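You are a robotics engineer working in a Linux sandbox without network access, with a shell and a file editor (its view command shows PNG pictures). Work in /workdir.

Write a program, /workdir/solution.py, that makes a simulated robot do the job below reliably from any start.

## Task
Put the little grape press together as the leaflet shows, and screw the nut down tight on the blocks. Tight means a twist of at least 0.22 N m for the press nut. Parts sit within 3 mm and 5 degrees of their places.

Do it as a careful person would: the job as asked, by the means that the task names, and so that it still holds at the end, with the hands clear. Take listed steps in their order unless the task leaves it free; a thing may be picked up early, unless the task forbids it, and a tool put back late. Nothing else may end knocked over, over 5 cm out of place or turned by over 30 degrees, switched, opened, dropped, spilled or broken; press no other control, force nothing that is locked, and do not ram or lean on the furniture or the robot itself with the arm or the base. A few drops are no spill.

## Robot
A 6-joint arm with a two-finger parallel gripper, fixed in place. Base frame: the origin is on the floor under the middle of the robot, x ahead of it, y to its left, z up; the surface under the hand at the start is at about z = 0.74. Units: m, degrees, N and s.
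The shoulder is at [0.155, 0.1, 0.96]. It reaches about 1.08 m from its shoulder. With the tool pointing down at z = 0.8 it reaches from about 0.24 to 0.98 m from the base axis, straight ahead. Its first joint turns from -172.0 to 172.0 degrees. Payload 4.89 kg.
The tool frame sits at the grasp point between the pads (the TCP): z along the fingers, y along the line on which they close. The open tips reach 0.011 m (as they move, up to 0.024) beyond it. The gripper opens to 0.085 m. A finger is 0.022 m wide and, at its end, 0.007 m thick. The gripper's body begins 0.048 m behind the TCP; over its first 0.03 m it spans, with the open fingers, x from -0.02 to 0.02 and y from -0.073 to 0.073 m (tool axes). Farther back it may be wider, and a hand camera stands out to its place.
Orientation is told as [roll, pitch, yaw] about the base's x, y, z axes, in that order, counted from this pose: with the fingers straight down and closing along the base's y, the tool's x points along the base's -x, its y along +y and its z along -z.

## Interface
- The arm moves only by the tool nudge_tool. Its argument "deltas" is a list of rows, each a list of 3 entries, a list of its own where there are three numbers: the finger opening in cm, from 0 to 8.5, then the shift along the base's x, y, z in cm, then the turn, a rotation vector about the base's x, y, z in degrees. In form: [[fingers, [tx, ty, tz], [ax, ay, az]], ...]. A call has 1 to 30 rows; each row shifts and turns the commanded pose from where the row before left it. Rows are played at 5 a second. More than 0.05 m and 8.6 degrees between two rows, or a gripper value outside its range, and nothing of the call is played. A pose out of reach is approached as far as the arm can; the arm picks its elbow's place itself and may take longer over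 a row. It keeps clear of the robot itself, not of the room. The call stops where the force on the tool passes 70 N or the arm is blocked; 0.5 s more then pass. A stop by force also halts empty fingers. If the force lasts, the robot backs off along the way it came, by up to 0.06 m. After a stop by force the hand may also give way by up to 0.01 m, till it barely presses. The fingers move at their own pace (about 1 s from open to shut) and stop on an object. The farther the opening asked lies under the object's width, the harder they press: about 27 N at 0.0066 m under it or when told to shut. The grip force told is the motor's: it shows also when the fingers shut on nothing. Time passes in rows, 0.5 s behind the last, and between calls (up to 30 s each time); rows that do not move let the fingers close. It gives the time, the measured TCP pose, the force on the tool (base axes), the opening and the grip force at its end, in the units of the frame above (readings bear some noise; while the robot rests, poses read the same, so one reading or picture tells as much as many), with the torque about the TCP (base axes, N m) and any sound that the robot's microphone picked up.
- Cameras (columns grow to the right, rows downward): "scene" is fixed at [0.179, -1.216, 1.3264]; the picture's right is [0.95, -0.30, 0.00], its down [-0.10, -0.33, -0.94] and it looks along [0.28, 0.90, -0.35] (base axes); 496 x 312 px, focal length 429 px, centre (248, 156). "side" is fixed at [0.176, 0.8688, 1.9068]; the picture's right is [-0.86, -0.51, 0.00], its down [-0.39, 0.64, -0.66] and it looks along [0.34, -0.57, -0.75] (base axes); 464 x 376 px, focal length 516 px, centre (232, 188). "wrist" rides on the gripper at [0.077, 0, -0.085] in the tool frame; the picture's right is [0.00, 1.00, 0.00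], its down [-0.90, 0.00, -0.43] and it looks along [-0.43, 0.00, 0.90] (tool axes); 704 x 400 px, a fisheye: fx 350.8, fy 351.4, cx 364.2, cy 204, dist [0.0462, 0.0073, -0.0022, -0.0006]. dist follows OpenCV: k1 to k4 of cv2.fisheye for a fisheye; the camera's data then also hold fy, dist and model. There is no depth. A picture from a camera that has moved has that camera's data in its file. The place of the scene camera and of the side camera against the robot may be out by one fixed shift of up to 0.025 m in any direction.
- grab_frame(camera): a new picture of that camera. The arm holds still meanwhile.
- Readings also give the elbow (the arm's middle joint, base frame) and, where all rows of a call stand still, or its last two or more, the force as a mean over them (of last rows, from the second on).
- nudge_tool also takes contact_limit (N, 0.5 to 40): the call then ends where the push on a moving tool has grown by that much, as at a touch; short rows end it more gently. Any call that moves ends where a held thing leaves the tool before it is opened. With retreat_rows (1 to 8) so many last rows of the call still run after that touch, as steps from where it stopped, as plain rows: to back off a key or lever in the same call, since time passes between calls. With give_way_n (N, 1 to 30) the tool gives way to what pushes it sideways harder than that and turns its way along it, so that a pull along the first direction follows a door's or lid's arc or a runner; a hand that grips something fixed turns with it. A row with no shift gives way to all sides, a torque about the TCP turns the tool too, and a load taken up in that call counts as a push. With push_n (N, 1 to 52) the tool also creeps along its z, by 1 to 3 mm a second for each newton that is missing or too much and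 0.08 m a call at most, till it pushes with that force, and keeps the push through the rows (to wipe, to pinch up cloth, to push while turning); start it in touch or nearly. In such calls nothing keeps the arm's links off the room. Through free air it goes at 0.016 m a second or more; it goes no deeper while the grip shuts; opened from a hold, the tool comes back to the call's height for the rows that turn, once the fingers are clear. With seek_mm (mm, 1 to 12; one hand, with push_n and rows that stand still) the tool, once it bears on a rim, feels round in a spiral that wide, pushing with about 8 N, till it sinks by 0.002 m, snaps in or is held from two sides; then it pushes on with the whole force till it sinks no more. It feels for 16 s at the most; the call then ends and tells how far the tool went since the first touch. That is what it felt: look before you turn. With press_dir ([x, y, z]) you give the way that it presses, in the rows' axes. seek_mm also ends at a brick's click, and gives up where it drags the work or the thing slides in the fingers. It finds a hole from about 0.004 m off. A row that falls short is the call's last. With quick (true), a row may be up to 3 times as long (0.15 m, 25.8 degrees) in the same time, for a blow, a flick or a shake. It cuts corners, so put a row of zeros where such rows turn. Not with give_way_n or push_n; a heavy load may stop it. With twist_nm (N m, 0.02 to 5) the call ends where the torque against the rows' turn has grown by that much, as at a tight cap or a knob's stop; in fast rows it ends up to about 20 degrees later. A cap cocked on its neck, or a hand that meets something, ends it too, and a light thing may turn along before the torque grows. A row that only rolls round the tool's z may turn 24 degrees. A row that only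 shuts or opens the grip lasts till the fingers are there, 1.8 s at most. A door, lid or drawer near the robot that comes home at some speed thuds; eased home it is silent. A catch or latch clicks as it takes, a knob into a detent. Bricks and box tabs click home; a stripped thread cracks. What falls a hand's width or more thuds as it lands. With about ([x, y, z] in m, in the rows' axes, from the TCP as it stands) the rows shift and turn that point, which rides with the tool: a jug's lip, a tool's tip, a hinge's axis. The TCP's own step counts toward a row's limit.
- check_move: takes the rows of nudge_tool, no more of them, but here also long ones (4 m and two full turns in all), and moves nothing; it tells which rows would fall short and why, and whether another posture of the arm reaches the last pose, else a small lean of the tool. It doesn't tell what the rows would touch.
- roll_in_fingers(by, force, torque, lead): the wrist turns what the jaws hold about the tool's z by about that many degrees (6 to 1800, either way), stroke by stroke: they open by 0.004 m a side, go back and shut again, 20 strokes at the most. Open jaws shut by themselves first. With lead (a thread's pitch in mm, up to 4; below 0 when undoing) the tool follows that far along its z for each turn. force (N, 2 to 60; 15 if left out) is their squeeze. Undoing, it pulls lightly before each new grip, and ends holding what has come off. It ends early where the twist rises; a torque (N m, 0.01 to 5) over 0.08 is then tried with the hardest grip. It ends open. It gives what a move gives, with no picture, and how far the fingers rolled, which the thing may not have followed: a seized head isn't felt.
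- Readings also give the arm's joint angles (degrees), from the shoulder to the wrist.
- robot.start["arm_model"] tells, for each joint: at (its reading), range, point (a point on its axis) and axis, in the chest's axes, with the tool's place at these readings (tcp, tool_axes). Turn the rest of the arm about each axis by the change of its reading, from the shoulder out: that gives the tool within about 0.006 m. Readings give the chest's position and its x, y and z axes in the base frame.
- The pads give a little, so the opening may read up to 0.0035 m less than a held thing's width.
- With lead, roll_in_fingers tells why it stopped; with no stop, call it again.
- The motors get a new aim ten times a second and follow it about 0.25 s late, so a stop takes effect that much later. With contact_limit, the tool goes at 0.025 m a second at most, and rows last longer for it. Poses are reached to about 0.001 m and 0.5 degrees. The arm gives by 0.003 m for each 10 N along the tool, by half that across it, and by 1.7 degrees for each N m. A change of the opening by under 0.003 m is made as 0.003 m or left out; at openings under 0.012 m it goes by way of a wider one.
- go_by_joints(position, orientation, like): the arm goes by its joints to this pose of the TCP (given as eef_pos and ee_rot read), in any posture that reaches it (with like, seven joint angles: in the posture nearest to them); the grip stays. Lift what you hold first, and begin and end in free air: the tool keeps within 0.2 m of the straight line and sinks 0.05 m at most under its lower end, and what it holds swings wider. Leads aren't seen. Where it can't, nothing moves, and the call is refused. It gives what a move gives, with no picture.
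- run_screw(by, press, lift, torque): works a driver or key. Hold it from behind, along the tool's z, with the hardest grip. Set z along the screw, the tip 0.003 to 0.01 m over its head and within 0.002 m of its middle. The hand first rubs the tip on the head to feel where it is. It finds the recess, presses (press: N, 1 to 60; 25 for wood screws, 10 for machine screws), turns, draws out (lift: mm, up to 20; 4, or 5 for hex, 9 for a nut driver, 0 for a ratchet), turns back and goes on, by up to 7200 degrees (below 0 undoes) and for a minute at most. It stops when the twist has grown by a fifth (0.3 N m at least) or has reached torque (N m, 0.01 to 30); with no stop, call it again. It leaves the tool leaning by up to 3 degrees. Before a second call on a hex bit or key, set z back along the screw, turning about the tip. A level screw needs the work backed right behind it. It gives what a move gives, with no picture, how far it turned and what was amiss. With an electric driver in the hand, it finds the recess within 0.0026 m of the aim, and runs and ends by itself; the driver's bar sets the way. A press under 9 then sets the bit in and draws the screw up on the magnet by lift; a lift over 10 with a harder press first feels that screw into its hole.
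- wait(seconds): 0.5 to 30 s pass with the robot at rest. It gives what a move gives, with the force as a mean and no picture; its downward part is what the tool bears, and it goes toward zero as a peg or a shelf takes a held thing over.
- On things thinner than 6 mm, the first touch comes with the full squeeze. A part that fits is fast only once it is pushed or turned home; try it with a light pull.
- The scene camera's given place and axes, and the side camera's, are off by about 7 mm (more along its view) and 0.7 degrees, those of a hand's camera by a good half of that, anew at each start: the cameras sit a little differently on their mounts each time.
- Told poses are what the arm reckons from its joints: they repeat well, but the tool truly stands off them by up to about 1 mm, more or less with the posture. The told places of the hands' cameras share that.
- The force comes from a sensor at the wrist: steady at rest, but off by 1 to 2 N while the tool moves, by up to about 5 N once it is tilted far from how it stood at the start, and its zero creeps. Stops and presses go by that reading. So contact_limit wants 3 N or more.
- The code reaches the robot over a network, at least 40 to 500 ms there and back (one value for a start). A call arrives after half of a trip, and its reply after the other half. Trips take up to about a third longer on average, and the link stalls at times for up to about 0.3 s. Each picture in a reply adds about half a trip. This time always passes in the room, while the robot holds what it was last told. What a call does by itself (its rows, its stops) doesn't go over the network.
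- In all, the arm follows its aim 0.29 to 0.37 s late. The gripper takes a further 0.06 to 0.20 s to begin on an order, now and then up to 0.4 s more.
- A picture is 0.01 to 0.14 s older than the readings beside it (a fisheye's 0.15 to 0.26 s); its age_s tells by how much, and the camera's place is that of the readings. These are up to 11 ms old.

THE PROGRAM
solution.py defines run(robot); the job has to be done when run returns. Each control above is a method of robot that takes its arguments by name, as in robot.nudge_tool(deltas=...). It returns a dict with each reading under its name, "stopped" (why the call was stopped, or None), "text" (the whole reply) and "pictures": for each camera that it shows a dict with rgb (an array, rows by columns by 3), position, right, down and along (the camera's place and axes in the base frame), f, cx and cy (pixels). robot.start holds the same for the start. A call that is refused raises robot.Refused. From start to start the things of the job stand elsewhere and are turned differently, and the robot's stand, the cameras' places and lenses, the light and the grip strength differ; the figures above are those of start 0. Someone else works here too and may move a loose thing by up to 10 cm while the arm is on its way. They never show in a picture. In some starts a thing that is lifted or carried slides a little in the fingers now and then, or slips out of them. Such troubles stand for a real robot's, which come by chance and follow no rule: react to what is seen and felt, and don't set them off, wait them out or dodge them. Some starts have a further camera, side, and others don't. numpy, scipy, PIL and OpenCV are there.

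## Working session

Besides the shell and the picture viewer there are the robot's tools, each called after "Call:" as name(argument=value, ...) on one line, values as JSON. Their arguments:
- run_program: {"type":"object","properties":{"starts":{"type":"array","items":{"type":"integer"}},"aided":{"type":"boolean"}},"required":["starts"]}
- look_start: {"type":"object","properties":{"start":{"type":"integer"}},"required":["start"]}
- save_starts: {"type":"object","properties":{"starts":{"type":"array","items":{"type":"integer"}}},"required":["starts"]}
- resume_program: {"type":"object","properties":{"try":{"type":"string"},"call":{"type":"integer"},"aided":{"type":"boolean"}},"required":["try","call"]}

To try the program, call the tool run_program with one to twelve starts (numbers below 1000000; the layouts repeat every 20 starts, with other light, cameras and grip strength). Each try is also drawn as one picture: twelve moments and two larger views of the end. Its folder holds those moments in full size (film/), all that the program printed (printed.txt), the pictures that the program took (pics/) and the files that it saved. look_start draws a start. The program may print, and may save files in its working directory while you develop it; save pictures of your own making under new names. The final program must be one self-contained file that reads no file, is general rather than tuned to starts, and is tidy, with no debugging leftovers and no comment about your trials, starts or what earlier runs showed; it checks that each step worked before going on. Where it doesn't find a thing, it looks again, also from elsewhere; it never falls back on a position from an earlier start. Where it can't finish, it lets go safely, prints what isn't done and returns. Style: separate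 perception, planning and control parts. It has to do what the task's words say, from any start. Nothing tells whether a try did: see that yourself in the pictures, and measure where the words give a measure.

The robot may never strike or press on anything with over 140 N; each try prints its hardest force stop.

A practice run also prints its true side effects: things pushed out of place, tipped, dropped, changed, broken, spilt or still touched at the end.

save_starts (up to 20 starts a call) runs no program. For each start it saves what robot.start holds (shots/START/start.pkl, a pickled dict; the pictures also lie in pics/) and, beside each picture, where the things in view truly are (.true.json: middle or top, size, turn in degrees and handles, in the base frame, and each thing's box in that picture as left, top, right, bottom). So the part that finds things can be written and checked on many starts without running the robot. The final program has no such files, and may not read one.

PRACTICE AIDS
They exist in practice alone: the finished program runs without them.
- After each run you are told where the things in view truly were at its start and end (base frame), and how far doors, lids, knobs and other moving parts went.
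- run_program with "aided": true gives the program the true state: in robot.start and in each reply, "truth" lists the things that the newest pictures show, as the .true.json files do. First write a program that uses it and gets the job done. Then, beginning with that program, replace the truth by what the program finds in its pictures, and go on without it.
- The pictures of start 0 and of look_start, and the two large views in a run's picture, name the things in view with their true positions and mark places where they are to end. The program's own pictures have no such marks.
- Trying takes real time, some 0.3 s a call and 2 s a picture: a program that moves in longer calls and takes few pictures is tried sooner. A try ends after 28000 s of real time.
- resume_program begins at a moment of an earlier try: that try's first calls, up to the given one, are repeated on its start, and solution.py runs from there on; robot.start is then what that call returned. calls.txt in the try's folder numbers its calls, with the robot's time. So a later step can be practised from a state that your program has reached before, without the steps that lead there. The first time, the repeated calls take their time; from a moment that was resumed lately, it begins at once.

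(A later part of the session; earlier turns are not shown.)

```bash
cd /workdir && sed -n 300,370p src/c_perception.py; cat src/d_kinematics.py
```

```text
def plausibility(view, pixels, normals, wooden):
    """Near 1 where edges have wood on the sides where they should, and small elsewhere; points go along axis -2."""
    weight = np.ones(pixels.shape[:-1])
    for way, side in zip((-1, 1), wooden):
        if side.any():
            likeness = sample(view.likeness(WOOD), pixels + way * BESIDE * normals)
            weight = np.minimum(weight, np.where(side, 0.15 + 0.85 * ramp(likeness, -0.9, 0.0), 1.0))
    return weight


def match_edges(view, thing, others, reach):
    """Look across each shown edge point, up to so many pixels, for the edge in the picture."""
    local, pixels, normals, wooden = edges_in_view(view, thing, others, reach)
    if not len(local):
        return local, pixels, normals, 0
    offsets = np.arange(-reach - 1, reach + 1.01, 0.5)
    across = pixels + offsets[:, None, None] * normals
    along = np.stack([normals[:, 1], -normals[:, 0]], 1)
    profile = np.mean([sample(view.image, across + aside * along, cv2.INTER_CUBIC) for aside in (-1.5, 0, 1.5)], 0)
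    slope = np.linalg.norm(profile[2:] - profile[:-2], axis=2)
    before, here, after, offsets = slope[:-2], slope[1:-1], slope[2:], offsets[2:-2]
    strength = here * plausibility(view, across[2:-2], normals, wooden) ** 2
    merit = ((here > before) & (here >= after) & (strength > 4)) * np.sqrt(strength)
    merit *= np.exp(-(offsets / reach) ** 2)[:, None]
    found = np.flatnonzero(merit.max(0) > 0)
    peak = merit[:, found].argmax(0)
    before, here, after = before[peak, found], here[peak, found], after[peak, found]
    offset = offsets[peak] + 0.25 * (before - after) / (before - 2 * here + after - 1e-9)
    return local[found], pixels[found] + offset[:, None] * normals[found], normals[found], len(local)


def least_misfit(misfit, spread, start, tolerance, worth):
    """Robust Gauss-Newton steps on a misfit in pixels, held near zero by each unknown's spread.

    Neighbouring points share their errors, so all of them count for no more than `worth` points.
    """
    step = start.copy()
    for _ in range(3):
        residual = misfit(step)
        slopes = np.stack([(misfit(step + 1e-6 * axis) - residual) / 1e-6 if free > 1e-6 else 0 * residual
                           for axis, free in zip(np.eye(len(step)), spread)], 1)
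        weighted = slopes.T / (1 + (residual / tolerance) ** 2) ** 1.5 * min(1.0, worth / max(len(residual), 1))
        step -= np.linalg.solve(weighted @ slopes + np.diag(spread ** -2.0), weighted @ residual + step / spread ** 2)
    return step


def edge_merit(view, poses, edges, blur):
    """For each of many poses, how well the edge points lie on edges of the picture: 1 at most."""
    local, _, normals, wooden = edges
    some = slice(None, None, len(local) // 250 + 1)
    pixels, (x, y) = view.project(apply_each(poses, local[some])), normals[some].T
    field = sample(view.edge_field(blur), pixels)
    along = field[..., 0] * (x * x - y * y) + field[..., 1] * 2 * x * y
    return (along * plausibility(view, pixels, normals[some], [side[some] for side in wooden])).mean(1)


def lock_on(views, thing, others, frame, spread, tries):
    """Try many poses, ever closer round the best few, for the one whose edges lie best on those in the pictures."""
    shown = [(view, edges_in_view(view, thing, others, 0)) for view in views]
    shown = [(view, edges) for view, edges in shown if len(edges[0]) > 10]
    random, best = np.random.default_rng(0), np.zeros((8, 6))
    for narrowing, blur in ((1.0, 2.4), (0.35, 1.6), (0.12, 1.1), (0.05, 0.8)):
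        steps = best[:, None] + narrowing * spread * random.normal(size=(len(best), tries // len(best), 6))
        steps[:, 0] = best
        poses = frame @ twist(steps.reshape(-1, 6)) @ inverse(frame) @ thing.pose
        merit = sum(edge_merit(view, poses, edges, blur) for view, edges in shown) / max(len(shown), 1)
        merit = (merit - 0.002 * ((steps.reshape(-1, 6) / spread) ** 2).sum(1)).reshape(len(best), -1)
        best = steps[np.arange(len(best)), merit.argmax(1)]
    return best[merit.max(1).argmax()]



# ======================================================================================
# Planning
# ======================================================================================

DOWN = np.diag([-1.0, 1.0, -1.0, 1.0])


def tool_pose(reading):
    pose = shift(*reading["eef_pos"])
    pose[:3, :3] = Rotation.from_euler("xyz", reading["ee_rot"], degrees=True).as_matrix()
    return pose @ DOWN


def lean_of(tool):
    return 180.0 - tilt_of(tool)


def lean_and_heading(tool):
    """A tool's orientation as a turn about the vertical followed by a lean (a rotation vector)."""
    axis = np.cross((0, 0, -1.0), tool[:3, 2])
    lean = unit(axis) * np.arctan2(np.linalg.norm(axis), -tool[2, 2])
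    return lean, yaw_of(twist([0, 0, 0, *-lean]) @ tool @ DOWN)


class Kinematics:
    """The arm's joints, in the elbow-up posture that it starts in."""

    # Narrower than the joints' ranges, so that the arm keeps clear of itself and of its stand.
    LIMITS = np.array([(-109, 125), (-40, 100), (14, 152), (20, 220), (20, 160), (-168, 168)])
    LINK_RADIUS = mm(70)

    def __init__(self, start):
        model = start["arm_model"]
        used = [k for k, axis in enumerate(model["axis"]) if np.any(axis)]
        chest = shift(*start["chest position"])
        chest[:3, :3] = np.array(start["chest axes"]).T
        self.start = np.array(model["at"])[used]
        self.points = apply(chest, np.array(model["point"])[used])
        self.axes = unit(np.array(model["axis"])[used] @ chest[:3, :3].T)
        self.cross = np.array([np.cross(np.eye(3), axis) for axis in self.axes])
        self.home = tool_pose(start)
        self.base = self.points[0, :2]

    def polar(self, point):
        x, y = point[:2] - self.base
        return float(np.hypot(x, y)), float(np.degrees(np.arctan2(y, x)))

    def around(self, radius, azimuth, z):
        return apply(upright(*self.base, z, azimuth), (radius, 0, 0))

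    def forward(self, angles):
        """The tool pose at these angles, with each joint's axis and middle."""
        change = np.radians(angles - self.start)[:, None, None]
        turns = np.eye(3) + np.sin(change) * self.cross + (1 - np.cos(change)) * self.cross @ self.cross
        links = np.tile(np.eye(4), (6, 1, 1))
        links[:, :3, :3], links[:, :3, 3] = turns, self.points - np.einsum("kij,kj->ki", turns, self.points)
        chain = np.array(list(itertools.accumulate(links, np.matmul)))
        axes, points = (np.einsum("kij,kj->ki", chain[:, :3, :3], vectors) for vectors in (self.axes, self.points))
        return chain[-1] @ self.home, axes, points + chain[:, :3, 3]

    def solve(self, goal, leeway=0.0):
        """The joint angles for a tool pose, or None where they are beyond their limits by more than the leeway."""
        swing = wrap(self.polar(goal[:3, 3])[1] - self.polar(self.home[:3, 3])[1])
        roll = swing - lean_and_heading(goal)[1] + lean_and_heading(self.home)[1]
        angles = self.start + (swing, 0, 0, 0, 0, roll)
        for _ in range(25):
            tool, axes, points = self.forward(angles)
            error = np.concatenate([goal[:3, 3] - tool[:3, 3], untwist(goal @ inverse(tool))[3:]])
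            if np.abs(error).max() < 1e-3:
                angles[[0, 5]] = wrap(angles[[0, 5]])
                within = (self.LIMITS[:, 0] - leeway <= angles) & (angles <= self.LIMITS[:, 1] + leeway)
                return angles if within.all() else None
            slopes = np.hstack([np.cross(axes, tool[:3, 3] - points), axes])
            step = np.degrees(np.linalg.solve(slopes @ slopes.T + 1e-5 * np.eye(6), slopes @ error))
            angles = angles + step / max(1.0, np.abs(step).max() / 25.0)
            angles[2] = max(angles[2], 4.0)
        return None

    def links(self, angles):
        """Points along the middle of the forearm and the wrist."""
        elbow, first, second = self.forward(angles)[2][2:5]
        return np.vstack([np.linspace(elbow, first, 9), np.linspace(first, second, 4)])

    def between(self, start, goal, fractions):
        """Tool poses on the straight way between two, rolling the way that the wrist can."""
        (lean, heading), (goal_lean, goal_heading) = lean_and_heading(start), lean_and_heading(goal)
        ends = [self.polar(pose[:3, 3])[1] + self.start[0] - self.polar(self.home[:3, 3])[1] for pose in (start, goal)]
        expected = ends[1] - ends[0] - wrap(ends[1] - goal_heading) + wrap(ends[0] - heading)
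        swing = expected + wrap(goal_heading - heading - expected)
        return [shift(*(start[:3, 3] + t * (goal[:3, 3] - start[:3, 3])))
                @ twist([0, 0, 0, *(lean + t * (goal_lean - lean))]) @ turn("z", heading + t * swing) @ DOWN
                for t in fractions]


def looking_at(point, distance, heading, slant):
    """The tool pose that aims the camera at a point, along a heading and slanted from the vertical."""
    camera = upright(*point, heading) @ turn("y", -slant) @ DOWN @ turn("z", 90) @ shift(0, 0, -distance)
    return camera @ inverse(CAMERA_ON_TOOL)
```

```bash
cd /workdir && cat src/e_planning.py
```

```text
# ---- What is to be done, and what stands where ------------------------------------------

class Place:
    """Where a part is to be put, in the frame of its base: the press, the rack, or None for the table.

    The part is lined up aside (along its y), led in over the height of the entry, and sits within the play.
    If it bears higher than that by less than the doubt, it is in all the same, and has slid in the fingers.
    """

    def __init__(self, shape, pose, entry=0.0, aside=0.0, play=mm(1.8), doubt=0.0, base=PRESS):
        self.shape, self.pose, self.base = shape, pose, base
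        self.entry, self.aside, self.play, self.doubt = entry, aside, play, doubt


# The leaflet's steps. The staves are set in an order that leaves room for the hand.
STEPS = [
    [Place(BOARD, upright(0, 0, PRESS_FLOOR, yaw), mm(20), mm(24)) for yaw in (0, 180)],
    *([Place(BLOCK, turn("z", yaw) @ shift(0, BAR_OFFSET, mm(z)), 2 * NOTCH_DEPTH, mm(18)) for yaw in yaws]
      for z, yaws in ((75, (90, 270)), (107, (0, 180)))),
    *([Place(STAVE, raised(SLOTS[k], PRESS_FLOOR), mm(20), mm(22), doubt=mm(9))] for k in (3, 6, 1, 8, 2, 7, 4, 5, 0)),
    [Place(HOOP, shift(0, 0, STACK_TOP - HOOP_BAND), HOOP_BAND, play=mm(2.2))],
    [Place(NUT, upright(0, 0, SPINDLE_TOP - mm(21), yaw), mm(21), play=mm(9)) for yaw in range(0, 180, 45)],
]

TABLE_GUESS = 0.74


class Bench:
    """What is known of the things on the table."""

    def __init__(self):
        self.press = self.rack = self.leaflet = None
        self.loose, self.fitted = [], []
        self.ground = np.zeros((0, 1, 2), np.float32)

    @property
    def level(self):
        return self.press.pose[2, 3] if self.press else TABLE_GUESS

    def things(self, *without):
        return [thing for thing in [self.press, self.rack, self.leaflet] + self.loose + self.fitted
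                if thing is not None and thing not in without]

    def missing(self):
        """The shapes of the parts whose whereabouts are not known."""
        known = collections.Counter(part.shape for part in self.loose + self.fitted)
        return list((collections.Counter(PARTS) - known).elements())

    def base_of(self, place):
        return {PRESS: self.press, RACK: self.rack}.get(place.base)

    def goal(self, place):
        return Thing(place.shape, self.base_of(place).pose @ place.pose if place.base else place.pose)

    def riders(self, base):
        """The parts that go where the press or the rack goes."""
        if base is self.press:
            return self.fitted
        return [part for part in self.loose if part.shape is STAVE and base.distance(part.skin(mm(12))).min() < mm(3)]

    def relocate(self, base, pose):
        for part in self.riders(base):
            part.pose = pose @ np.linalg.inv(base.pose) @ part.pose
        base.pose = pose

    def open_places(self, step):
        return [place for place in step if not any(
            part.shape is place.shape and np.linalg.norm((part.middle - self.goal(place).middle)[:2]) < mm(10)
            for part in self.fitted)]

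    def next_places(self):
        return next(filter(None, map(self.open_places, STEPS)), [])

    def sits(self, part, place, doubt=0.0):
        """Whether a part is in a place, within what the job allows."""
        goal = self.goal(place)
        if part.shape in (HOOP, NUT):
            angle = tilt_of(part.pose)
        else:
            angle = min(gap(part.pose @ same, goal.pose)[1] for same in SAME[part.shape])
        x, y, z = part.middle - goal.middle
        near = np.hypot(x, y) < max(mm(2.6), place.play / 3) + doubt / 3
        return near and angle < 4.0 and -place.play - mm(2) < z < place.play + doubt

    def adopt(self, part):
        """Count a part as fitted if it is in a place of the press that is still open, and as loose if not."""
        self.forget(part)
        places = [place for step in STEPS for place in self.open_places(step) if place.shape is part.shape]
        (self.fitted if any(self.sits(part, place) for place in places) else self.loose).append(part)

    def forget(self, part):
        self.loose, self.fitted = ([other for other in parts if other is not part] for parts in (self.loose, self.fitted))

    def mark_ground(self):
        """Widen the outline of what is surely table by the things that stand on it now."""
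        feet = np.vstack([thing.skin(mm(12)) for thing in self.things()])
        feet = feet[feet[:, 2] < self.level + mm(40), None, :2]
        self.ground = cv2.convexHull(np.vstack([self.ground, feet]).astype(np.float32))

    def inland(self, point):
        """How far a point lies within that outline."""
        return cv2.pointPolygonTest(self.ground, (float(point[0]), float(point[1])), True)

    def clearance(self, points, without=None, most=0.04):
        """How far points keep from the table and from all things but one."""
        least = min(most, points[:, 2].min() - self.level + mm(1.5))
        for thing in self.things(without):
            near = points[np.linalg.norm(points - thing.middle, axis=1) < thing.shape.ball[1] + least]
            if len(near):
                least = min(least, thing.distance(near).min())
        return least


class Terrain:
    """How high the things stand above the table, on a grid round the robot."""

    STEP, HALF, MARGIN = mm(5), 280, mm(16)

    def __init__(self, bench, without=None):
        self.level, self.tops = bench.level, np.zeros((2 * self.HALF, 2 * self.HALF), np.float32)
        for thing in bench.things(without):
            points = thing.skin(mm(4))
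            np.maximum.at(self.tops, self.index(points), points[:, 2] - self.level)
        self.widened = cv2.dilate(self.tops, cv2.getStructuringElement(cv2.MORPH_ELLIPSE, (7, 7)))

    def index(self, points):
        cells = np.clip((points[..., :2] / self.STEP + self.HALF).astype(np.int32), 0, 2 * self.HALF - 1)
        return cells[..., 0], cells[..., 1]

    def lift(self, points, floor):
        """How far each set of points has to rise to clear the things, and a floor above the table."""
        return (self.level + np.maximum(self.widened[self.index(points)] + self.MARGIN, floor) - points[..., 2]).max(-1)

    def free_radius(self, points):
        return ndimage.distance_transform_edt(self.tops == 0)[self.index(points)] * self.STEP


# ---- Grips ------------------------------------------------------------------------------

@functools.lru_cache(maxsize=None)
def _hand_skin(millimetres, coarse):
    return np.vstack([solid.skin(mm(12 if coarse else 3 if solid.high[2] > -0.02 else 7))
                      for solid in make_hand(millimetres).solids])


def hand_skin(opening, coarse=False):
    """Points over the hand at an opening, closest together on the fingers."""
    return _hand_skin(round(opening / MM), coarse)


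class Grip:
    """A way to hold a part: where the finger tips are in its frame (z up the fingers), and how wide it is there.

    With a deep grip the tips may bear before the part does, which is then let go that far short of its place.
    """

    def __init__(self, tips, width, cost=0.0, spare=mm(24), slack=mm(6), short=0.0):
        self.tips, self.width, self.cost, self.short = tips, width, cost, short
        self.approach, self.release = min(width + spare, WIDEST), width + slack
        self.tool = self.askew(0)

    @functools.lru_cache(maxsize=None)
    def askew(self, degrees):
        """The tool's pose when it is rolled off the part's faces, so that the part tips as the fingers close."""
        return self.tips @ turn("x", degrees) @ DOWN @ shift(0, 0, -tip_reach(self.width))

    @functools.lru_cache(maxsize=None)
    def suits(self, shape):
        return shape.distance(apply(self.tool, hand_skin(self.width + mm(3)))).min() > 0


def bar_grips(y, top, depths):
    """Towards one end and leaning out, so that the hand keeps away from the spindle."""
    return [Grip(shift(end * mm(x), y, top - mm(depth)) @ turn("y", end * lean) @ turn("z", side),
                 2 * BAR_HALF_WIDTH, cost=(x + lean) / 30 + (depths[0] - depth) / 4 + ((side == 0) != (end > 0)))
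            for end in (1, -1) for side in (0, 180) for depth in depths
            for x, lean in ((20, 15), (20, 25), (26, 15), (20, 35))]


def grips_round(pinches, width, depths, cost=0.0):
    """Grips from all round the y axis of each pinch frame, with the tips so many mm beyond that axis."""
    return [Grip(pinch @ turn("y", lean) @ shift(0, 0, -mm(depth)) @ turn("z", side), width,
                 cost + 3 + (depths[0] - depth) / 4, spare=mm(18))
            for pinch in pinches for lean in range(0, 360, 15) for depth in depths for side in (0, 180)]


# The grips for a part that stands as it was laid out. Those that turn its bulk to the camera cost less.
GRIPS = {
    BOARD: bar_grips(BAR_OFFSET, BOARD_HEIGHT, (15, 12)),
    BLOCK: bar_grips(0.0, BLOCK_HEIGHT, (22,)),
    STAVE: [Grip(shift(end * mm(x), 0, STAVE_HEIGHT - mm(depth)) @ turn("z", side), 2 * STAVE_HALF_THICKNESS,
                 cost=x / 5 + (20 - depth) / 4 + x / 6 * ((side == 0) != (end > 0)), spare=mm(14), slack=mm(4))
            for side in (0, 180) for end in (1, -1) for x, depth in ((1, 20), (6, 20), (11, 20), (14, 16), (17, 16))],
    HOOP: [Grip(turn("z", angle) @ shift(0, (HOOP_INNER + HOOP_OUTER) / 2, HOOP_BAND - mm(4)) @ turn("z", side),
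                HOOP_OUTER - HOOP_INNER, short=mm(5.5)) for angle in range(0, 360, 30) for side in (0, 180)],
    NUT: [Grip(shift(0, 0, mm(13)) @ turn("z", side), 2 * NUT_HUB) for side in (0, 180)],
}

# More grips, for a part that has fallen or stands in an awkward spot.
MORE_GRIPS = {
    BOARD: grips_round([shift(mm(x), BAR_OFFSET, mm(27)) for x in (-28, 0, 28)], 2 * BAR_HALF_WIDTH, (4, 0))
    + grips_round([shift(0, mm(31), mm(5.7))], mm(46.8), (2, -5), cost=1),
    BLOCK: grips_round([shift(mm(x), 0, mm(19)) for x in (-30, 0, 30)], 2 * BAR_HALF_WIDTH, (3, -5))
    + grips_round([shift(mm(x), 0, mm(19)) @ turn("x", 90) for x in (-14, 0, 14)], BLOCK_HEIGHT, (4, -1)),
    STAVE: grips_round([shift(0, 0, mm(z)) for z in (20, 55, 88)], 2 * STAVE_HALF_THICKNESS, (6, -3))
    + grips_round([upright(0, 0, mm(z), 90) for z in (20, 55, 85)], 2 * STAVE_HALF_WIDTH, (2, -3, -6)),
    HOOP: grips_round([shift(0, (HOOP_INNER + HOOP_OUTER) / 2, mm(21))], HOOP_OUTER - HOOP_INNER, (3,)),
    NUT: grips_round([upright(0, 0, mm(21), yaw) for yaw in (-25, 0, 25)], 2 * NUT_HUB, (7, 2)),
}


# ---- Choosing grips, places and routes --------------------------------------------------

HOVER = mm(70)       # above a grip, where the hand stops to look
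MOST_LEAN = 62.0
LOW, HIGH, ALOFT = mm(45, 190, 300)  # floors for travel: over known things, strayed things, and anything

Transfer = collections.namedtuple("Transfer", "part same grip askew place")


class Planner:
    """Chooses grips and routes that the arm reaches and that touch nothing."""

    def __init__(self, kinematics, bench):
        self.kinematics, self.bench = kinematics, bench
        self.setbacks = collections.Counter()

    def posture(self, tool, leeway=0.0):
        """The joint angles for a pose; None if the arm does not reach it, or its links would touch something."""
        angles, radius = self.kinematics.solve(tool, leeway), self.kinematics.LINK_RADIUS
        clear = angles is not None and self.bench.clearance(self.kinematics.links(angles), most=radius) >= radius
        return angles if clear else None

    def effort(self, tool, height, leeway=0.0):
        """A cost for working at a pose and a height above it; inf where the arm cannot."""
        low, high = (self.posture(raised(tool, rise), leeway) for rise in (0.0, height))
        if low is None or high is None:
            return np.inf
        return float(3 * ramp(-high[2], -35, -14) + 3 * ramp(abs(low[5]), 145, 170) + abs(low[5]) / 180)

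    def room(self, tool, opening, least):
        """The hand's clearance on its way straight down to a pose; it is not sought further below the least."""
        points, room = apply(tool, hand_skin(opening)), mm(10)
        for height in mm(0, 12, 30, 55, 85):
            if room > least:
                room = self.bench.clearance(points + (0, 0, height), most=room)
        return room

    def pick_cost(self, part, tool, grip):
        effort = self.effort(tool, HOVER)
        room = self.room(tool, grip.approach, mm(2)) if effort < np.inf else 0.0
        if room > mm(2):
            room = self.bench.clearance(apply(tool, hand_skin(grip.width)), part, room)
        return effort + 4 * ramp(-room, mm(-7), mm(-2)) if room > mm(2) else np.inf

    def place_cost(self, tool, grip, least=mm(0.3), leeway=0.0):
        tool = raised(tool, grip.short)
        effort = self.effort(tool, mm(110), leeway)
        room = self.room(tool, grip.release, least) if effort < np.inf else least
        room = self.bench.clearance(apply(tool, hand_skin(grip.width)), most=room) if room > least else least
        return effort + 4 * ramp(-room, mm(-4), mm(-0.3)) if room > least else np.inf

    def covered(self, thing, others, heights):
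        """Whether one of the others is in a thing's way at these heights above where it is."""
        return any(overlap(Thing(thing.shape, raised(thing.pose, height)), other) for height in heights for other in others)

    def way_out(self, part):
        """The shift that draws a part on the table out from under the press's pan, so that it can be lifted past it."""
        press, skin = self.bench.press, part.skin(mm(6))
        outward = unit((part.middle - press.pose[:3, 3]) * (1, 1, 0))
        for distance in np.arange(0, mm(120), mm(10)) if skin[:, 2].min() < self.bench.level + mm(12) else ():
            if min(press.distance(skin + distance * outward + (0, 0, z)).min() for z in mm(0, 15, 30, 45)) > mm(10):
                return shift(*distance * outward)
        return np.eye(4)

    def transfer(self, part, places, grips, askew=(0,)):
        """The cheapest way to take a part to one of the places with one grip, or None."""
        if self.covered(Thing(part.shape, self.way_out(part) @ part.pose), self.bench.things(part), mm(10, 25, 50)):
            return None
        others = [thing for thing in self.bench.loose if thing is not part]
        goals = [(place, goal.pose) for place in places for goal in [self.bench.goal(place)]
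                 if not self.covered(goal, others, mm(0, 20, 45))]
        starts, options = [part.pose @ same for same in SAME[part.shape]], []
        swings = [[gap(start, goal)[1] / 180 for _, goal in goals] for start in starts]
        for grip in grips:
            ends = [(k, lean) for k, (_, goal) in enumerate(goals) if (lean := lean_of(goal @ grip.tool)) < MOST_LEAN]
            for (n, start), degrees in itertools.product(enumerate(starts), askew if ends else ()):
                if (lean := lean_of(start @ grip.askew(degrees))) < MOST_LEAN:
                    cost = grip.cost + 2 * self.setbacks[grip] + abs(degrees) / 4 + (lean / 45) ** 2
                    options += [(cost + (end / 45) ** 2 + swings[n][k], n, grip, degrees, k) for k, end in ends]

        picking = functools.cache(lambda n, grip, degrees: self.pick_cost(part, starts[n] @ grip.askew(degrees), grip))
        placing = functools.cache(lambda grip, k: self.place_cost(goals[k][1] @ grip.tool, grip))
        least, best, patience = np.inf, None, 400
        for cost, n, grip, degrees, k in sorted(options, key=lambda option: option[0]):
            patience -= best is not None
            if cost >= least or not patience:
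                break
            if grip.suits(part.shape) and (cost := cost + picking(n, grip, degrees)) < least:
                if (cost := cost + placing(grip, k)) < least:
                    least, best = cost, Transfer(part, SAME[part.shape][n], grip, degrees, goals[k][0])
        return best

    def parking(self, shape, lie, part=None):
        """Places where a part can be set down and gripped anew: the rack for a stave, else roomy spots of the table."""
        if shape is STAVE and tilt_of(lie) == 0:
            return [Place(STAVE, place, mm(18), play=mm(4), doubt=mm(9), base=RACK) for place in RACK_PLACES]
        spots = square_grid(self.bench.press.middle, 30, 0.02, self.bench.level).reshape(-1, 3)
        spots = spots[[self.bench.inland(spot) > 0.03 for spot in spots]]
        merit = np.minimum(Terrain(self.bench, part).free_radius(spots), 0.16)
        merit -= 0.5 * np.maximum(np.abs(np.linalg.norm(spots[:, :2] - self.kinematics.base, axis=1) - 0.6) - 0.1, 0)
        places = []
        for _ in range(3):
            spot = spots[merit.argmax()]
            merit[np.linalg.norm(spots - spot, axis=1) < 0.08] = -1
            places += [Place(shape, upright(*spot, yaw) @ resting(shape, lie), mm(5), play=mm(6), doubt=mm(6), base=None)
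                       for yaw in range(0, 360, 30)]
        return places

    def next_transfer(self, places):
        """Take a part straight to one of the places; failing that, to where it can be gripped better."""
        shape = places[0].shape
        parts = sorted((part for part in self.bench.loose if part.shape is shape),
                       key=lambda part: np.linalg.norm(part.middle - self.bench.press.middle))
        fallen = [part for part in parts if min(tilt_of(part.pose @ same) for same in SAME[shape]) > 8]
        standing = [part for part in parts if part not in fallen]
        grips, askew = GRIPS[shape] + MORE_GRIPS[shape], (0, -14, 14, -26, 26)
        attempts = itertools.chain(
            (self.transfer(part, places, GRIPS[shape]) for part in standing + fallen),
            (self.transfer(part, places, GRIPS[shape], askew) for part in standing + fallen),
            (self.transfer(part, self.parking(shape, lie, part), grips, askew)
             for part in fallen + standing for lie in STANDS[shape]))
        return next(filter(None, attempts), None)

    def set_down(self, held, grip):
        """A parking place for the part that is in the hand, or None."""
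        for lie in STANDS[held.shape] + LIES[held.shape]:
            goals = [(place, self.bench.goal(place)) for place in self.parking(held.shape, lie)]
            costs = [(self.place_cost(tool, grip), place) for place, goal in goals for tool in [goal.pose @ inverse(held.pose)]
                     if lean_of(tool) < MOST_LEAN + 10 and not self.covered(goal, self.bench.loose, mm(0, 20))]
            cost, place = min(costs, key=lambda option: option[0], default=(np.inf, None))
            if cost < np.inf:
                return place
        return None

    @staticmethod
    def swept(opening, held):
        return np.vstack([hand_skin(opening, True)] + ([held.skin(mm(8))] if held else []))

    def headroom(self, tool, opening, held):
        """How far the hand has to rise, with what it holds, to be free to go sideways."""
        return max(0.0, Terrain(self.bench).lift(apply(tool, self.swept(opening, held)), LOW))

    def route(self, start, goal, opening, held, floor):
        """Poses from above the start to above the goal that pass over or round everything; None if there are none.

        A part is carried low, over the table and past other things, so that a fall does the least harm.
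        """
        terrain, way = Terrain(self.bench), (goal - start)[:2, 3]
        corners = self.kinematics.between(start, goal, np.linspace(0, 1, 9))
        swing = sum(gap(*pair)[1] for pair in itertools.pairwise(corners))
        fractions = np.linspace(0, 1, 16 + int(np.linalg.norm(way) / 0.012 + swing / 8))
        straight = np.array(self.kinematics.between(start, goal, fractions))
        if held:
            straight[1:-1, 2, 3] = min(start[2, 3], goal[2, 3])
        cloud, options = apply_each(straight, self.swept(opening, held)).astype(np.float32), []
        ahead = unit(np.array([*way, 0.0]) + 1e-9)
        for along, across in itertools.product((0, -0.08, 0.08), (0, -0.05, 0.05, -0.1, 0.1, -0.17, 0.17)):
            bulge = np.outer(4 * fractions * (1 - fractions), along * ahead + across * np.cross((0, 0, 1), ahead))
            poses = straight.copy()
            poses[:, :3, 3] += bulge
            heights = poses[:, 2, 3] + np.maximum(terrain.lift(cloud + bulge[:, None].astype(np.float32), floor), 0)
            steps = np.linalg.norm(np.diff(poses[:, :2, 3], axis=0, prepend=poses[:1, :2, 3]), axis=1)
            gone = np.cumsum(steps) + mm(2) * swing * fractions
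            heights = (heights - 1.2 * np.abs(gone[:, None] - gone)).max(1)
            poses[:, 2, 3] = np.minimum(np.maximum.accumulate(heights), np.maximum.accumulate(heights[::-1])[::-1])
            risk = np.ones(len(poses))
            if held:
                middles = apply_each(poses, held.middle[None])[:, 0]
                risk += 8 * (middles[:, 2] - self.bench.level) + 2 * (terrain.widened[terrain.index(middles)] > 0)
                risk += 5 * ramp(-np.array([self.bench.inland(middle) for middle in middles]), -0.04, 0.02)
            options.append((steps @ risk + 2 * poses[:, 2, 3].max(), list(poses)))
        for _, poses in sorted(options, key=lambda option: option[0]):
            if all(self.posture(pose, 5.0) is not None for pose in poses[::3] + poses[-1:]):
                return poses
        return None
```

```bash
cd /workdir && cat src/f_arm.py
```

```text
# ======================================================================================
# Control
# ======================================================================================

class Trouble(Exception):
    """A step did not work; the spot tells where to look for what has become of things."""

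    def __init__(self, message, spot=None):
        super().__init__(message)
        self.spot = spot


class NoWay(Trouble):
    """The arm has no clear way to a pose."""


class Arm:
    """Moves the tool. It keeps track of the pose that was last commanded, and of what is held, in the tool's frame."""

    def __init__(self, robot, planner):
        self.robot, self.reading = robot, robot.start
        self.planner, self.kinematics = planner, planner.kinematics
        self.optics = Optics()
        self.aim, self.asked_opening = self.tool, WIDEST
        self.held = self.grip = None

    @property
    def tool(self):
        return tool_pose(self.reading)

    @property
    def opening(self):
        return self.reading["gripper_width"]

    @property
    def carried(self):
        return Thing(self.held.shape, self.tool @ self.held.pose)

    def _check_hold(self):
        left = "left the tool" in (self.reading["stopped"] or "")
        if self.held and (left or self.opening < self.grip.width - mm(5)):
            part, self.held = self.carried, None
            raise Trouble(f"the {part.shape.name} slipped out of the fingers", part.middle)

    def _nudge(self, poses, **options):
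        rows = [[100 * float(self.asked_opening), (100 * (pose - before)[:3, 3]).tolist(),
                 np.degrees(untwist(pose @ inverse(before))[3:]).tolist()]
                for before, pose in itertools.pairwise([self.aim] + poses)]
        self.reading = self.robot.nudge_tool(deltas=rows, **options)
        distance, angle = gap(poses[-1], self.tool)
        arrived = not self.reading["stopped"] and distance < mm(5) and angle < 2.5
        if not arrived or "seek_mm" in options:
            self.aim = self.tool
        elif "push_n" in options:
            self.aim = raised(poses[-1], self.tool[2, 3] - poses[-1][2, 3] - mm(0.3) * options["push_n"])
        else:
            self.aim = blend(poses[-1], self.tool, 0.25 if distance < mm(2) else 0.8)
        self._check_hold()
        return arrived

    def _follow(self, poses, **options):
        """Play the poses as rows, and come to rest; tells whether the tool came to the last one."""
        poses = poses + poses[-1:]
        return all(self._nudge(poses[first:first + 30], **options) for first in range(0, len(poses), 30))

    @staticmethod
    def _rows(chain, pace):
        """Rows along a chain of poses that begin and end softly, at most a pace or 8 degrees apart."""
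        steps = [max(distance / pace, angle / 8.0, 1e-6) for distance, angle in map(gap, chain, chain[1:])]
        marks = np.cumsum([0.0] + steps)
        even = np.linspace(0, 1, 1 + int(np.ceil(1.4 * marks[-1])))[1:]
        eased = np.interp((even - 0.35 * np.sin(2 * np.pi * even) / (2 * np.pi)) * marks[-1], marks, range(len(chain)))
        return [blend(chain[k], chain[k + 1], along - k) for along in eased for k in [min(int(along), len(steps) - 1)]]

    def _line(self, start, goal, pace):
        return self._rows(self.kinematics.between(start, goal, np.linspace(0, 1, 9)), pace)

    def feel(self, *goals, pace=mm(5), **options):
        """Go straight from pose to pose under one of the robot's guards; tells whether the tool got there."""
        legs = itertools.pairwise((self.aim, *goals))
        return self._follow([pose for start, goal in legs for pose in self._line(start, goal, pace)], **options)

    def roll(self, degrees, **options):
        """Turn evenly about the vertical, in one call."""
        angles = np.linspace(0, degrees, 1 + int(np.ceil(abs(degrees) / 8.2)))[1:]
        self._follow([about(self.aim[:3, 3], turn("z", angle)) @ self.aim for angle in angles], **options)

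    def seek(self):
        """Feel round for the way in, pressing down lightly."""
        self._follow([self.aim] * 2, push_n=10, seek_mm=3, press_dir=[0, 0, -1])

    def _pass(self, poses):
        if not self._follow(poses):
            raise Trouble("the arm did not get where it was sent", self.tool[:3, 3])

    def move(self, goal, pace=mm(12)):
        self._pass(self._line(self.aim, goal, pace))

    def travel(self, goal, opening=0.0, floor=LOW):
        """Go to a pose over or round everything, changing to an opening on the way (0 keeps the grip)."""
        way = self.planner.route(self.aim, goal, max(self.opening, opening), self.held, floor)
        if way is None:
            raise NoWay("there is no clear way for the arm")
        self.asked_opening, pace = opening, mm(30 if self.held else 45)
        self._pass(self._line(self.aim, way[0], pace) + self._rows(way, pace) + self._line(way[-1], goal, mm(25)))

    def rise(self, least=0.0):
        """Go straight up till the hand is clear of things, however wide it opens next."""
        heights = [self.planner.headroom(self.aim, opening, self.held) for opening in (self.opening, mm(45), WIDEST)]
        self.feel(raised(self.aim, max(least, *heights)), pace=mm(14))

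    def set_fingers(self, opening):
        self.asked_opening = opening
        self._nudge([self.aim])

    def look(self):
        return View(self.robot.grab_frame(camera="wrist")["pictures"]["wrist"], self.optics, self.opening)
```

```bash
cd /workdir && cat src/g_task.py
```

```text
class Lookout:
    """Takes the camera round, and keeps what is known of the bench up to date."""

    NEAR = 0.18  # how far from a spot things are sought when looking round it

    def __init__(self, arm, bench):
        self.arm, self.bench, self.kinematics = arm, bench, arm.kinematics

    def _views(self, poses, floor, most=None):
        views = []
        for pose in poses:
            if len(views) != most and self.arm.planner.posture(pose) is not None:
                with contextlib.suppress(NoWay):
                    self.arm.travel(pose, WIDEST, floor)
                    views.append(self.arm.look())
        return views

    def _sweep(self, wider=0):
        """Views from high above, over the table on both sides of the press."""
        middle = self.kinematics.polar(self.bench.press.middle)[1]
        stops = [(0.48, middle + side) for side in range(-48 - wider, 41 + wider, 22)]
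        stops += [(0.72, middle + side) for side in range(38 + wider, -51 - wider, -17)]
        return self._views((upright(*self.kinematics.around(radius, azimuth, self.bench.level + 0.41), azimuth)
                            @ turn("y", 10) @ DOWN for radius, azimuth in stops), ALOFT)

    def _circle(self, spot, floor):
        """Close views of a spot, from as many sides as the arm reaches."""
        azimuth = self.kinematics.polar(spot)[1]
        sides = ((0, 0), (0, 45), (-80, 25), (80, 25), (150, 25), (45, 45), (0, 25), (-45, 45))
        poses = (looking_at(spot, 0.32, azimuth + heading, slant) for heading, slant in sides)
        return self._views((pose for pose in poses if self.bench.clearance(apply(pose, hand_skin(WIDEST, True))) > 0.025),
                           floor, 5)

    def _find_press(self):
        """Look where the fixed cameras show something red; failing that, all round."""
        base, level, pictures = self.kinematics.base, TABLE_GUESS + 0.05, self.arm.robot.start["pictures"]
        spots = [reddest_spot(View(pictures[name], Optics()), base, level) for name in pictures if name != "wrist"]
        for spot in spots + [self.kinematics.around(0.65, azimuth, level) for azimuth in (0, 45, 90, -45, -90)]:
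            for distance in (0.48, 0.52):
                if spot is not None:
                    spot, azimuth = np.array([*spot[:2], TABLE_GUESS]), self.kinematics.polar(spot)[1]
                    for view in self._views((looking_at(spot, distance, azimuth, slant) for slant in (10, 20, 32)), ALOFT, 1):
                        learn_grey([view], spot)
                        if press := find_press(view, spot):
                            return press
                        spot = reddest_spot(view, base, level)
        raise Trouble("the press is not to be seen")

    def _list_parts(self, views):
        """Add the missing things that the views show standing as they were laid out."""
        bench = self.bench

        def seek(wanted):
            known = bench.things()
            matches = [match for shape in dict.fromkeys(wanted) for match in find_outlines(
                views, Thing(shape, shift(0, 0, bench.level)), bench.press.middle, 0.72, 2 * len(wanted) + 3, known)]
            return pick_distinct(matches, wanted, known)

        for rack in seek([FULL_RACK]) if bench.rack is None else ():
            rack = measure(best_views(views, rack.middle, 0.1, 3), rack, [], freedom(4, 4, 0.5, yaw=4))[0]
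            bench.rack = Thing(RACK, rack.pose)
            bench.loose += [Thing(STAVE, rack.pose @ place) for place in RACK_PLACES]
        for shapes in ((HOOP,), (NUT,), (BLOCK, BOARD)):
            bench.loose += seek([shape for shape in bench.missing() if shape in shapes])

    def survey(self):
        """Find the press, learn how the camera sits on the hand, and find everything else."""
        bench = self.bench
        bench.press = self._find_press()
        centre = bench.press.pose[:3, 3]
        views = self._sweep()
        learn_grey(views, centre)
        bench.leaflet = find_leaflet(views, centre, self.kinematics.polar(centre)[1])
        close = self._circle(centre + (0, 0, PRESS_RING), HIGH)
        press, support = calibrate(close, views, bench.press) if len(close) > 2 else (None, 0.0)
        note("calibrated", len(close), support, press.pose[:3, 3], yaw_of(press.pose), untwist(self.arm.optics.offset))
        if support < 0.65:
            bench.press, self.arm.optics.offset = None, np.eye(4)
            raise Trouble("the press could not be measured")
        bench.press = press
        self._list_parts(views + close)
        bench.mark_ground()
        note("surveyed", bench.leaflet is not None, [shape.name for shape in bench.missing()])
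        if bench.missing():
            self.search()

    def _guesses(self, shape, spot):
        """The places near a spot into which a part of that shape may have fallen."""
        bench = self.bench
        guesses = [bench.goal(place) for place in bench.next_places() if place.shape is shape]
        if shape is STAVE and bench.rack:
            guesses += [Thing(STAVE, bench.rack.pose @ row @ shift(mm(x))) for row in RACK_PLACES[3:6] for x in range(-78, 79, 13)]
        return [guess for guess in guesses if np.linalg.norm((guess.middle - spot)[:2]) < self.NEAR
                and not any(overlap(guess, part) for part in bench.loose)]

    def _locate_missing(self, views, spot):
        for shape in dict.fromkeys(self.bench.missing()):
            while shape in self.bench.missing():
                part, sure = locate(views, shape, self.bench.things(), spot, self.NEAR, self._guesses(shape, spot))
                note("    locate", shape.name, sure, part and err(part.pose))
                if sure < 0.45:
                    break
                self.bench.adopt(part)

    def look_round(self, spot):
        """Look at a spot from several sides, find what is missing there, and check on what should be there."""
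        bench, spot = self.bench, np.array([*spot[:2], self.bench.level])
        tall = any(base and base.distance([spot + (0, 0, mm(30))])[0] < mm(40) for base in (bench.press, bench.rack))
        views = self._circle(spot + (0, 0, PRESS_RING if tall else mm(20)), HIGH)
        if len(views) < 2:
            return
        near = [part for part in bench.loose + bench.fitted if np.linalg.norm((part.middle - spot)[:2]) < self.NEAR]
        for base in (base for base in (bench.press, bench.rack) if base and base.distance([spot])[0] < self.NEAR):
            riders = bench.riders(base)
            if (pose := refind(views, base, riders, bench.things(base, *riders))) is not None:
                bench.relocate(base, pose)
            elif base is bench.press:
                near = [thing for thing in near if thing not in riders]
        self._locate_missing(views, spot)
        doubted = False
        for part in near:
            others = bench.things(part)
            if best_views(views, part.middle, 0.03, 1) and not self.arm.planner.covered(part, others, mm(10, 25)):
                seen, sure = recognise(views, part, others, 2.0)
                note("    check", part.shape.name, sure, err(inverse(part.pose) @ seen.pose))
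                if sure > 0.5:
                    part.pose = seen.pose
                    bench.adopt(part)
                elif sure < 0.35:
                    bench.forget(part)
                    doubted = True
        if doubted:
            self._locate_missing(views, spot)

    def search(self):
        """Look over the whole table for the missing parts, and closely wherever one might be."""
        bench = self.bench
        views = self._sweep(wider=20)
        self._list_parts(views)
        matches = [match for shape in dict.fromkeys(bench.missing()) for lie in LIES[shape] for match in find_outlines(
            views, Thing(shape, raised(resting(shape, lie), bench.level)), bench.press.middle, 0.72, 3, bench.things())]
        spots = [thing.middle for thing, score in sorted(matches, key=lambda match: -match[1])
                 if score > 0.4 and bench.inland(thing.middle) > -0.2][:4]
        visited = []
        for spot in spots + [base.middle for base in (bench.press, bench.rack) if base]:
            if bench.missing() and all(np.linalg.norm((spot - other)[:2]) > 0.08 for other in visited):
                self.look_round(spot)
                visited.append(spot)


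class Fitter:
    """Picks parts up and puts them in their places."""

    def __init__(self, arm, bench):
        self.arm, self.bench, self.planner = arm, bench, arm.planner

    def _confirm(self, part, slack):
        seen, sure = recognise([self.arm.look()], part, self.bench.things(part), slack)
        note("  confirm", part.shape.name, sure, err(inverse(part.pose) @ seen.pose))
        if sure < 0.45:
            self.bench.forget(part)
            raise Trouble(f"the {part.shape.name} is not where it was", part.middle)
        part.pose = seen.pose

    def pick(self, part, same, grip, askew):
        """Take a part up; gives False if it turns out to stand so that another grip has to be chosen."""
        arm, name, reach = self.arm, part.shape.name, grip.askew(askew)
        part.pose = part.pose @ same
        arm.travel(raised(part.pose @ reach, HOVER), grip.approach)
        self._confirm(part, 3.0)
        tool = part.pose @ reach
        if self.planner.pick_cost(part, tool, grip) == np.inf:
            return False
        arm.feel(raised(tool, HOVER - mm(10)), tool, contact_limit=8)
        if gap(tool, arm.tool)[0] > mm(3):
            raise Trouble(f"the fingers met something on their way to the {name}", part.middle)
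        self._confirm(part, 1.5)
        tips = shift(0, 0, tip_reach(grip.width))
        offset = untwist(inverse(arm.tool @ tips) @ part.pose @ reach @ tips)
        if np.abs(offset[:3]).max() > mm(4.5):
            raise Trouble(f"the {name} is not between the fingers", part.middle)
        arm.set_fingers(0.0)
        note("  shut", arm.opening, arm.reading["grasp_force"], err(twist(offset)))
        if not -mm(4) < arm.opening - grip.width < mm(2.5):
            arm.set_fingers(grip.approach)
            raise Trouble(f"the fingers did not close on the {name} as they should", part.middle)
        self.bench.forget(part)
        arm.grip = grip
        arm.held = Thing(part.shape, tips @ twist(offset * (1, 0, 1, 0, 1, 0)) @ inverse(grip.tool @ tips))
        out = self.planner.way_out(part) @ arm.aim
        if not arm.feel(raised(arm.aim, mm(4)), raised(out, mm(4)), raised(out, mm(25)), contact_limit=10):
            self.let_go()
            raise Trouble(f"the {name} is caught", part.middle)
        if askew:
            self._see_hold(arm.look(), 1.0, 0.05)
        return True

    def _see_hold(self, view, slack, trust):
        """Measure how the held part lies in the fingers; gives it as it stands in the room."""
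        arm, shape = self.arm, self.arm.held.shape
        part = Thing(shape, view.tool @ arm.held.pose)
        part, support = measure_hold(view, part, self.bench.things(), arm.grip.width, slack, trust)
        note("  hold", support, err(inverse(view.tool @ shift(0, 0, tip_reach(arm.grip.width))) @ part.pose @ arm.grip.tool @ shift(0, 0, tip_reach(arm.grip.width))))
        if support < 0.3:
            arm.set_fingers(0.0)
            raise Trouble(f"the {shape.name} cannot be made out between the fingers", part.middle)
        arm.held = Thing(shape, inverse(view.tool) @ part.pose)
        return part

    def _sight(self, place, slack, trust):
        """Measure the held part and the base of its place in one picture."""
        bench, view = self.bench, self.arm.look()
        part = self._see_hold(view, slack, trust)
        if base := bench.base_of(place):
            seen, support = measure([view], base, bench.things(base) + [part], freedom(1, 1, 0.7, yaw=0.7))
            note("    base", support, err(inverse(base.pose) @ seen.pose), "off", err(inverse(seen.pose @ place.pose) @ part.pose))
            if support < 0.45:
                raise Trouble(f"the {base.shape.name} is not where it was", base.middle)
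            bench.relocate(base, seen.pose)

    def put(self, place):
        """Line the held part up by sight, lower it till it bears, and let go once it sits."""
        arm, bench, name = self.arm, self.bench, place.shape.name

        def tool_at(height, aside=0.0):
            return raised(bench.goal(place).pose @ shift(0, aside), height) @ inverse(arm.held.pose)

        above, close = place.entry + mm(25), place.entry + mm(5)
        arm.travel(tool_at(above, place.aside))
        for slack in (1.0, 2.0):
            self._sight(place, slack, 0.02)
            if self.planner.place_cost(tool_at(0.0), arm.grip, least=-mm(1), leeway=4.0) == np.inf:
                raise Trouble(f"the {name} has slid in the fingers and needs a new grip", arm.carried.middle)
            if arm.feel(tool_at(above, place.aside), tool_at(close), contact_limit=8):
                self._sight(place, 0.3, 0.22 if place.shape is STAVE else 0.06)  # a stave's foot is in shadow by now
                arm.feel(tool_at(close - mm(1)), tool_at(-place.play - mm(3)), pace=mm(2.5), contact_limit=5)
                note("  touch", err(inverse(bench.goal(place).pose) @ arm.carried.pose), arm.reading["wrist_force"])
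                if place.base and arm.carried.middle[2] > bench.goal(place).middle[2] + place.play + arm.grip.short:
                    arm.seek()
                    note("  seek", err(inverse(bench.goal(place).pose) @ arm.carried.pose), arm.reading["stopped"])
                if bench.sits(arm.carried, place, place.doubt + arm.grip.short):
                    return self._leave(bench.goal(place))
            out = max(tool_at(close)[2, 3] - arm.aim[2, 3], 0.0) + mm(5)
            arm.feel(raised(arm.aim, out), tool_at(above, place.aside), contact_limit=15)
        raise Trouble(f"the {name} does not go into its place", arm.carried.middle)

    def let_go(self):
        self.arm.held = None
        self.arm.set_fingers(self.arm.grip.release)

    def _leave(self, part):
        """Let go of a part that sits, and see from above that it stays."""
        self.let_go()
        self.bench.adopt(part)
        self.arm.rise(mm(40))
        seen, sure = recognise([self.arm.look()], part, self.bench.things(part), 1.5)
        note("  left", sure, err(inverse(part.pose) @ seen.pose))
        if sure < 0.45 or np.linalg.norm(seen.middle - part.middle) > (mm(7) if part.shape is NUT else mm(3)):
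            raise Trouble(f"the {part.shape.name} may not have stayed in its place", part.middle)

    def set_aside(self):
        """Put the held part down somewhere safe; if no place will do, lower it where it is till it bears."""
        arm = self.arm
        arm.rise()
        try:
            if place := self.planner.set_down(arm.held, arm.grip):
                self.put(place)
        finally:
            if arm.held:
                arm.feel(raised(arm.aim, self.bench.level - arm.carried.middle[2]), contact_limit=5)
                self.let_go()


class NutDriver:
    """Screws the nut down by its hub in strokes of half a turn, clockwise from above, and tightens it by feel."""

    PITCH = mm(1.75)
    TIGHT, SNUG = 0.5, 0.12  # N m; tight is over twice what the job asks, to allow for the sensor and for settling
    OPEN = mm(42)
    MOST_STROKES = 24

    def __init__(self, arm, bench):
        self.arm, self.bench = arm, bench

    def _tool(self, nut, height):
        """The pose that far above the grip on the hub, turned so that the wrist has room for a stroke."""
        middle = self.arm.kinematics.polar(nut.middle)[1] + 30
        heading = middle + wrap(yaw_of(nut.pose) - middle, 180)
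        return upright(*self.bench.press.pose[:2, 3], nut.pose[2, 3] + height, heading) @ GRIPS[NUT][0].tool

    def _measure(self, nut):
        """Hover over the nut and see how it stands; gives how far it still is above the blocks."""
        arm, bench = self.arm, self.bench
        arm.move(self._tool(nut, mm(33)))
        view = arm.look()
        press, support = measure([view], bench.press, bench.things(bench.press), freedom(0.7, 0.7, 0.1))
        if support > 0.5:
            bench.relocate(bench.press, press.pose)
        seen, sure = measure_nut(view, nut, bench.press, bench.things(nut))
        note("  nut", support, sure, err(inverse(nut.pose) @ seen.pose), (seen.pose[2, 3] - bench.level) * 1e3)
        if sure < 0.5:
            raise Trouble("the nut is not on the spindle as it should be", nut.middle)
        nut.pose = seen.pose
        return nut.pose[2, 3] - bench.level - STACK_TOP

    def _take(self, nut):
        arm, tool = self.arm, self._tool(nut, 0.0)
        arm.feel(self._tool(nut, mm(30)), tool, contact_limit=8)
        if gap(tool, arm.tool)[0] > mm(3):
            raise Trouble("the fingers met something on their way to the nut", nut.middle)
        arm.set_fingers(0.0)
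        if abs(arm.opening - 2 * NUT_HUB) > mm(3):
            arm.set_fingers(self.OPEN)
            raise Trouble("the fingers did not close on the nut as they should", nut.middle)

    def _left(self, nut):
        """How many degrees the stroke can still go."""
        return wrap(lean_and_heading(self.arm.tool)[1] - self.arm.kinematics.polar(nut.middle)[1]) + 115

    def _stroke(self, nut):
        """Turn briskly, pressing lightly, while the nut runs free, and by small steps once it bears.

        Gives the twist that is felt at the end. Where the fingers slip on the hub, they come up against the handle.
        """
        arm = self.arm
        self._take(nut)
        before, rest = self._left(nut), arm.reading["torque"][2]
        for step in range(60):
            arm.roll(-4.0)
            felt = arm.reading["torque"][2] - rest
            note("    turn", self._left(nut), felt, arm.opening, arm.reading["wrist_force"], arm.reading["stopped"])
            if step == 0 and felt < self.SNUG:
                arm.roll(-self._left(nut), push_n=4, twist_nm=self.SNUG)
                note("    run", self._left(nut), arm.reading["torque"][2] - rest, arm.reading["wrist_force"], arm.reading["stopped"])
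            if felt >= self.TIGHT or self._left(nut) < 3:
                break
        turned = before - self._left(nut)
        nut.pose = raised(nut.pose @ turn("z", -turned), -self.PITCH * turned / 360)
        arm.set_fingers(self.OPEN)
        arm.move(raised(arm.aim, mm(33)))
        return felt

    def screw_down(self):
        nut, felt = next(part for part in self.bench.fitted if part.shape is NUT), 0.0
        self.arm.travel(self._tool(nut, mm(45)), self.OPEN)
        for _ in range(self.MOST_STROKES):
            height = self._measure(nut)
            if felt < self.TIGHT:
                felt = self._stroke(nut)
            elif height < mm(2.5):
                return
            else:
                raise Trouble("the nut binds before it reaches the blocks", nut.middle)
        raise Trouble("the nut does not go down", nut.middle)


class Assembly:
    """Works through the leaflet, always from what is known of the bench, and looks again after any trouble."""

    PATIENCE = 14  # rounds in a row without a further part being fitted

    def __init__(self, robot):
        self.bench = Bench()
        self.planner = Planner(Kinematics(robot.start), self.bench)
        self.arm = Arm(robot, self.planner)
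        self.lookout, self.fitter = Lookout(self.arm, self.bench), Fitter(self.arm, self.bench)
        self.driver = NutDriver(self.arm, self.bench)
        self.tight = False

    def _fit_next(self, places):
        shape = places[0].shape
        transfer = self.planner.next_transfer(places)
        if transfer is None:
            parts = [part for part in self.bench.loose if part.shape is shape]
            for part in parts[:2]:
                self.bench.forget(part)
            raise Trouble(f"no {shape.name} can be taken to its place", parts[0].middle if parts else None)
        note("plan", shape.name, transfer.place.base and transfer.place.base.name, transfer.askew, err(transfer.grip.tips), err(transfer.place.pose))
        self.planner.setbacks[transfer.grip] += 1
        if self.fitter.pick(transfer.part, transfer.same, transfer.grip, transfer.askew):
            self.fitter.put(transfer.place)
            self.planner.setbacks.clear()
            if shape is STAVE and self.bench.next_places()[0].shape is HOOP:
                self.lookout.look_round(self.bench.press.middle)

    def _advance(self):
        if self.bench.press is None:
            self.lookout.survey()
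        elif places := self.bench.next_places():
            self._fit_next(places)
        else:
            self.driver.screw_down()
            self.tight = True
            self.lookout.look_round(self.bench.press.middle)

    def _recover(self, trouble):
        if self.arm.held:
            self.fitter.set_aside()
        self.arm.rise(mm(40))
        if self.bench.press is not None:
            if trouble.spot is not None:
                self.lookout.look_round(trouble.spot)
            if self.bench.missing():
                self.lookout.search()

    @property
    def done(self):
        return self.tight and not self.bench.next_places()

    def work(self):
        trouble, most, rounds = None, 0, 0
        while not self.done and rounds < self.PATIENCE:
            try:
                if trouble:
                    self._recover(trouble)
                trouble = None
                self._advance()
            except Trouble as latest:
                print(f"Trouble: {latest}.")
                note("TROUBLE", latest, latest.spot)
                trouble = latest
            rounds = 0 if len(self.bench.fitted) > most else rounds + 1
            most = max(most, len(self.bench.fitted))

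    def finish(self):
        """Leave nothing in the hand, take it clear, and tell how the job stands."""
        with contextlib.suppress(Trouble):
            if self.arm.held:
                self.fitter.set_aside()
        self.arm.rise(mm(40))
        left = collections.Counter(PARTS) - collections.Counter(part.shape for part in self.bench.fitted)
        undone = [f"{count} x {shape.name} not fitted" for shape, count in left.items()]
        undone += [] if self.tight else ["the nut is not screwed tight"]
        print("Not done: " + "; ".join(undone) + "." if undone else "The press is together and its nut is tight.")


def run(robot):
    assembly = Assembly(robot)
    try:
        assembly.work()
    except robot.Refused as refusal:
        print(f"The robot refused a call: {refusal}")
    finally:
        assembly.finish()
```

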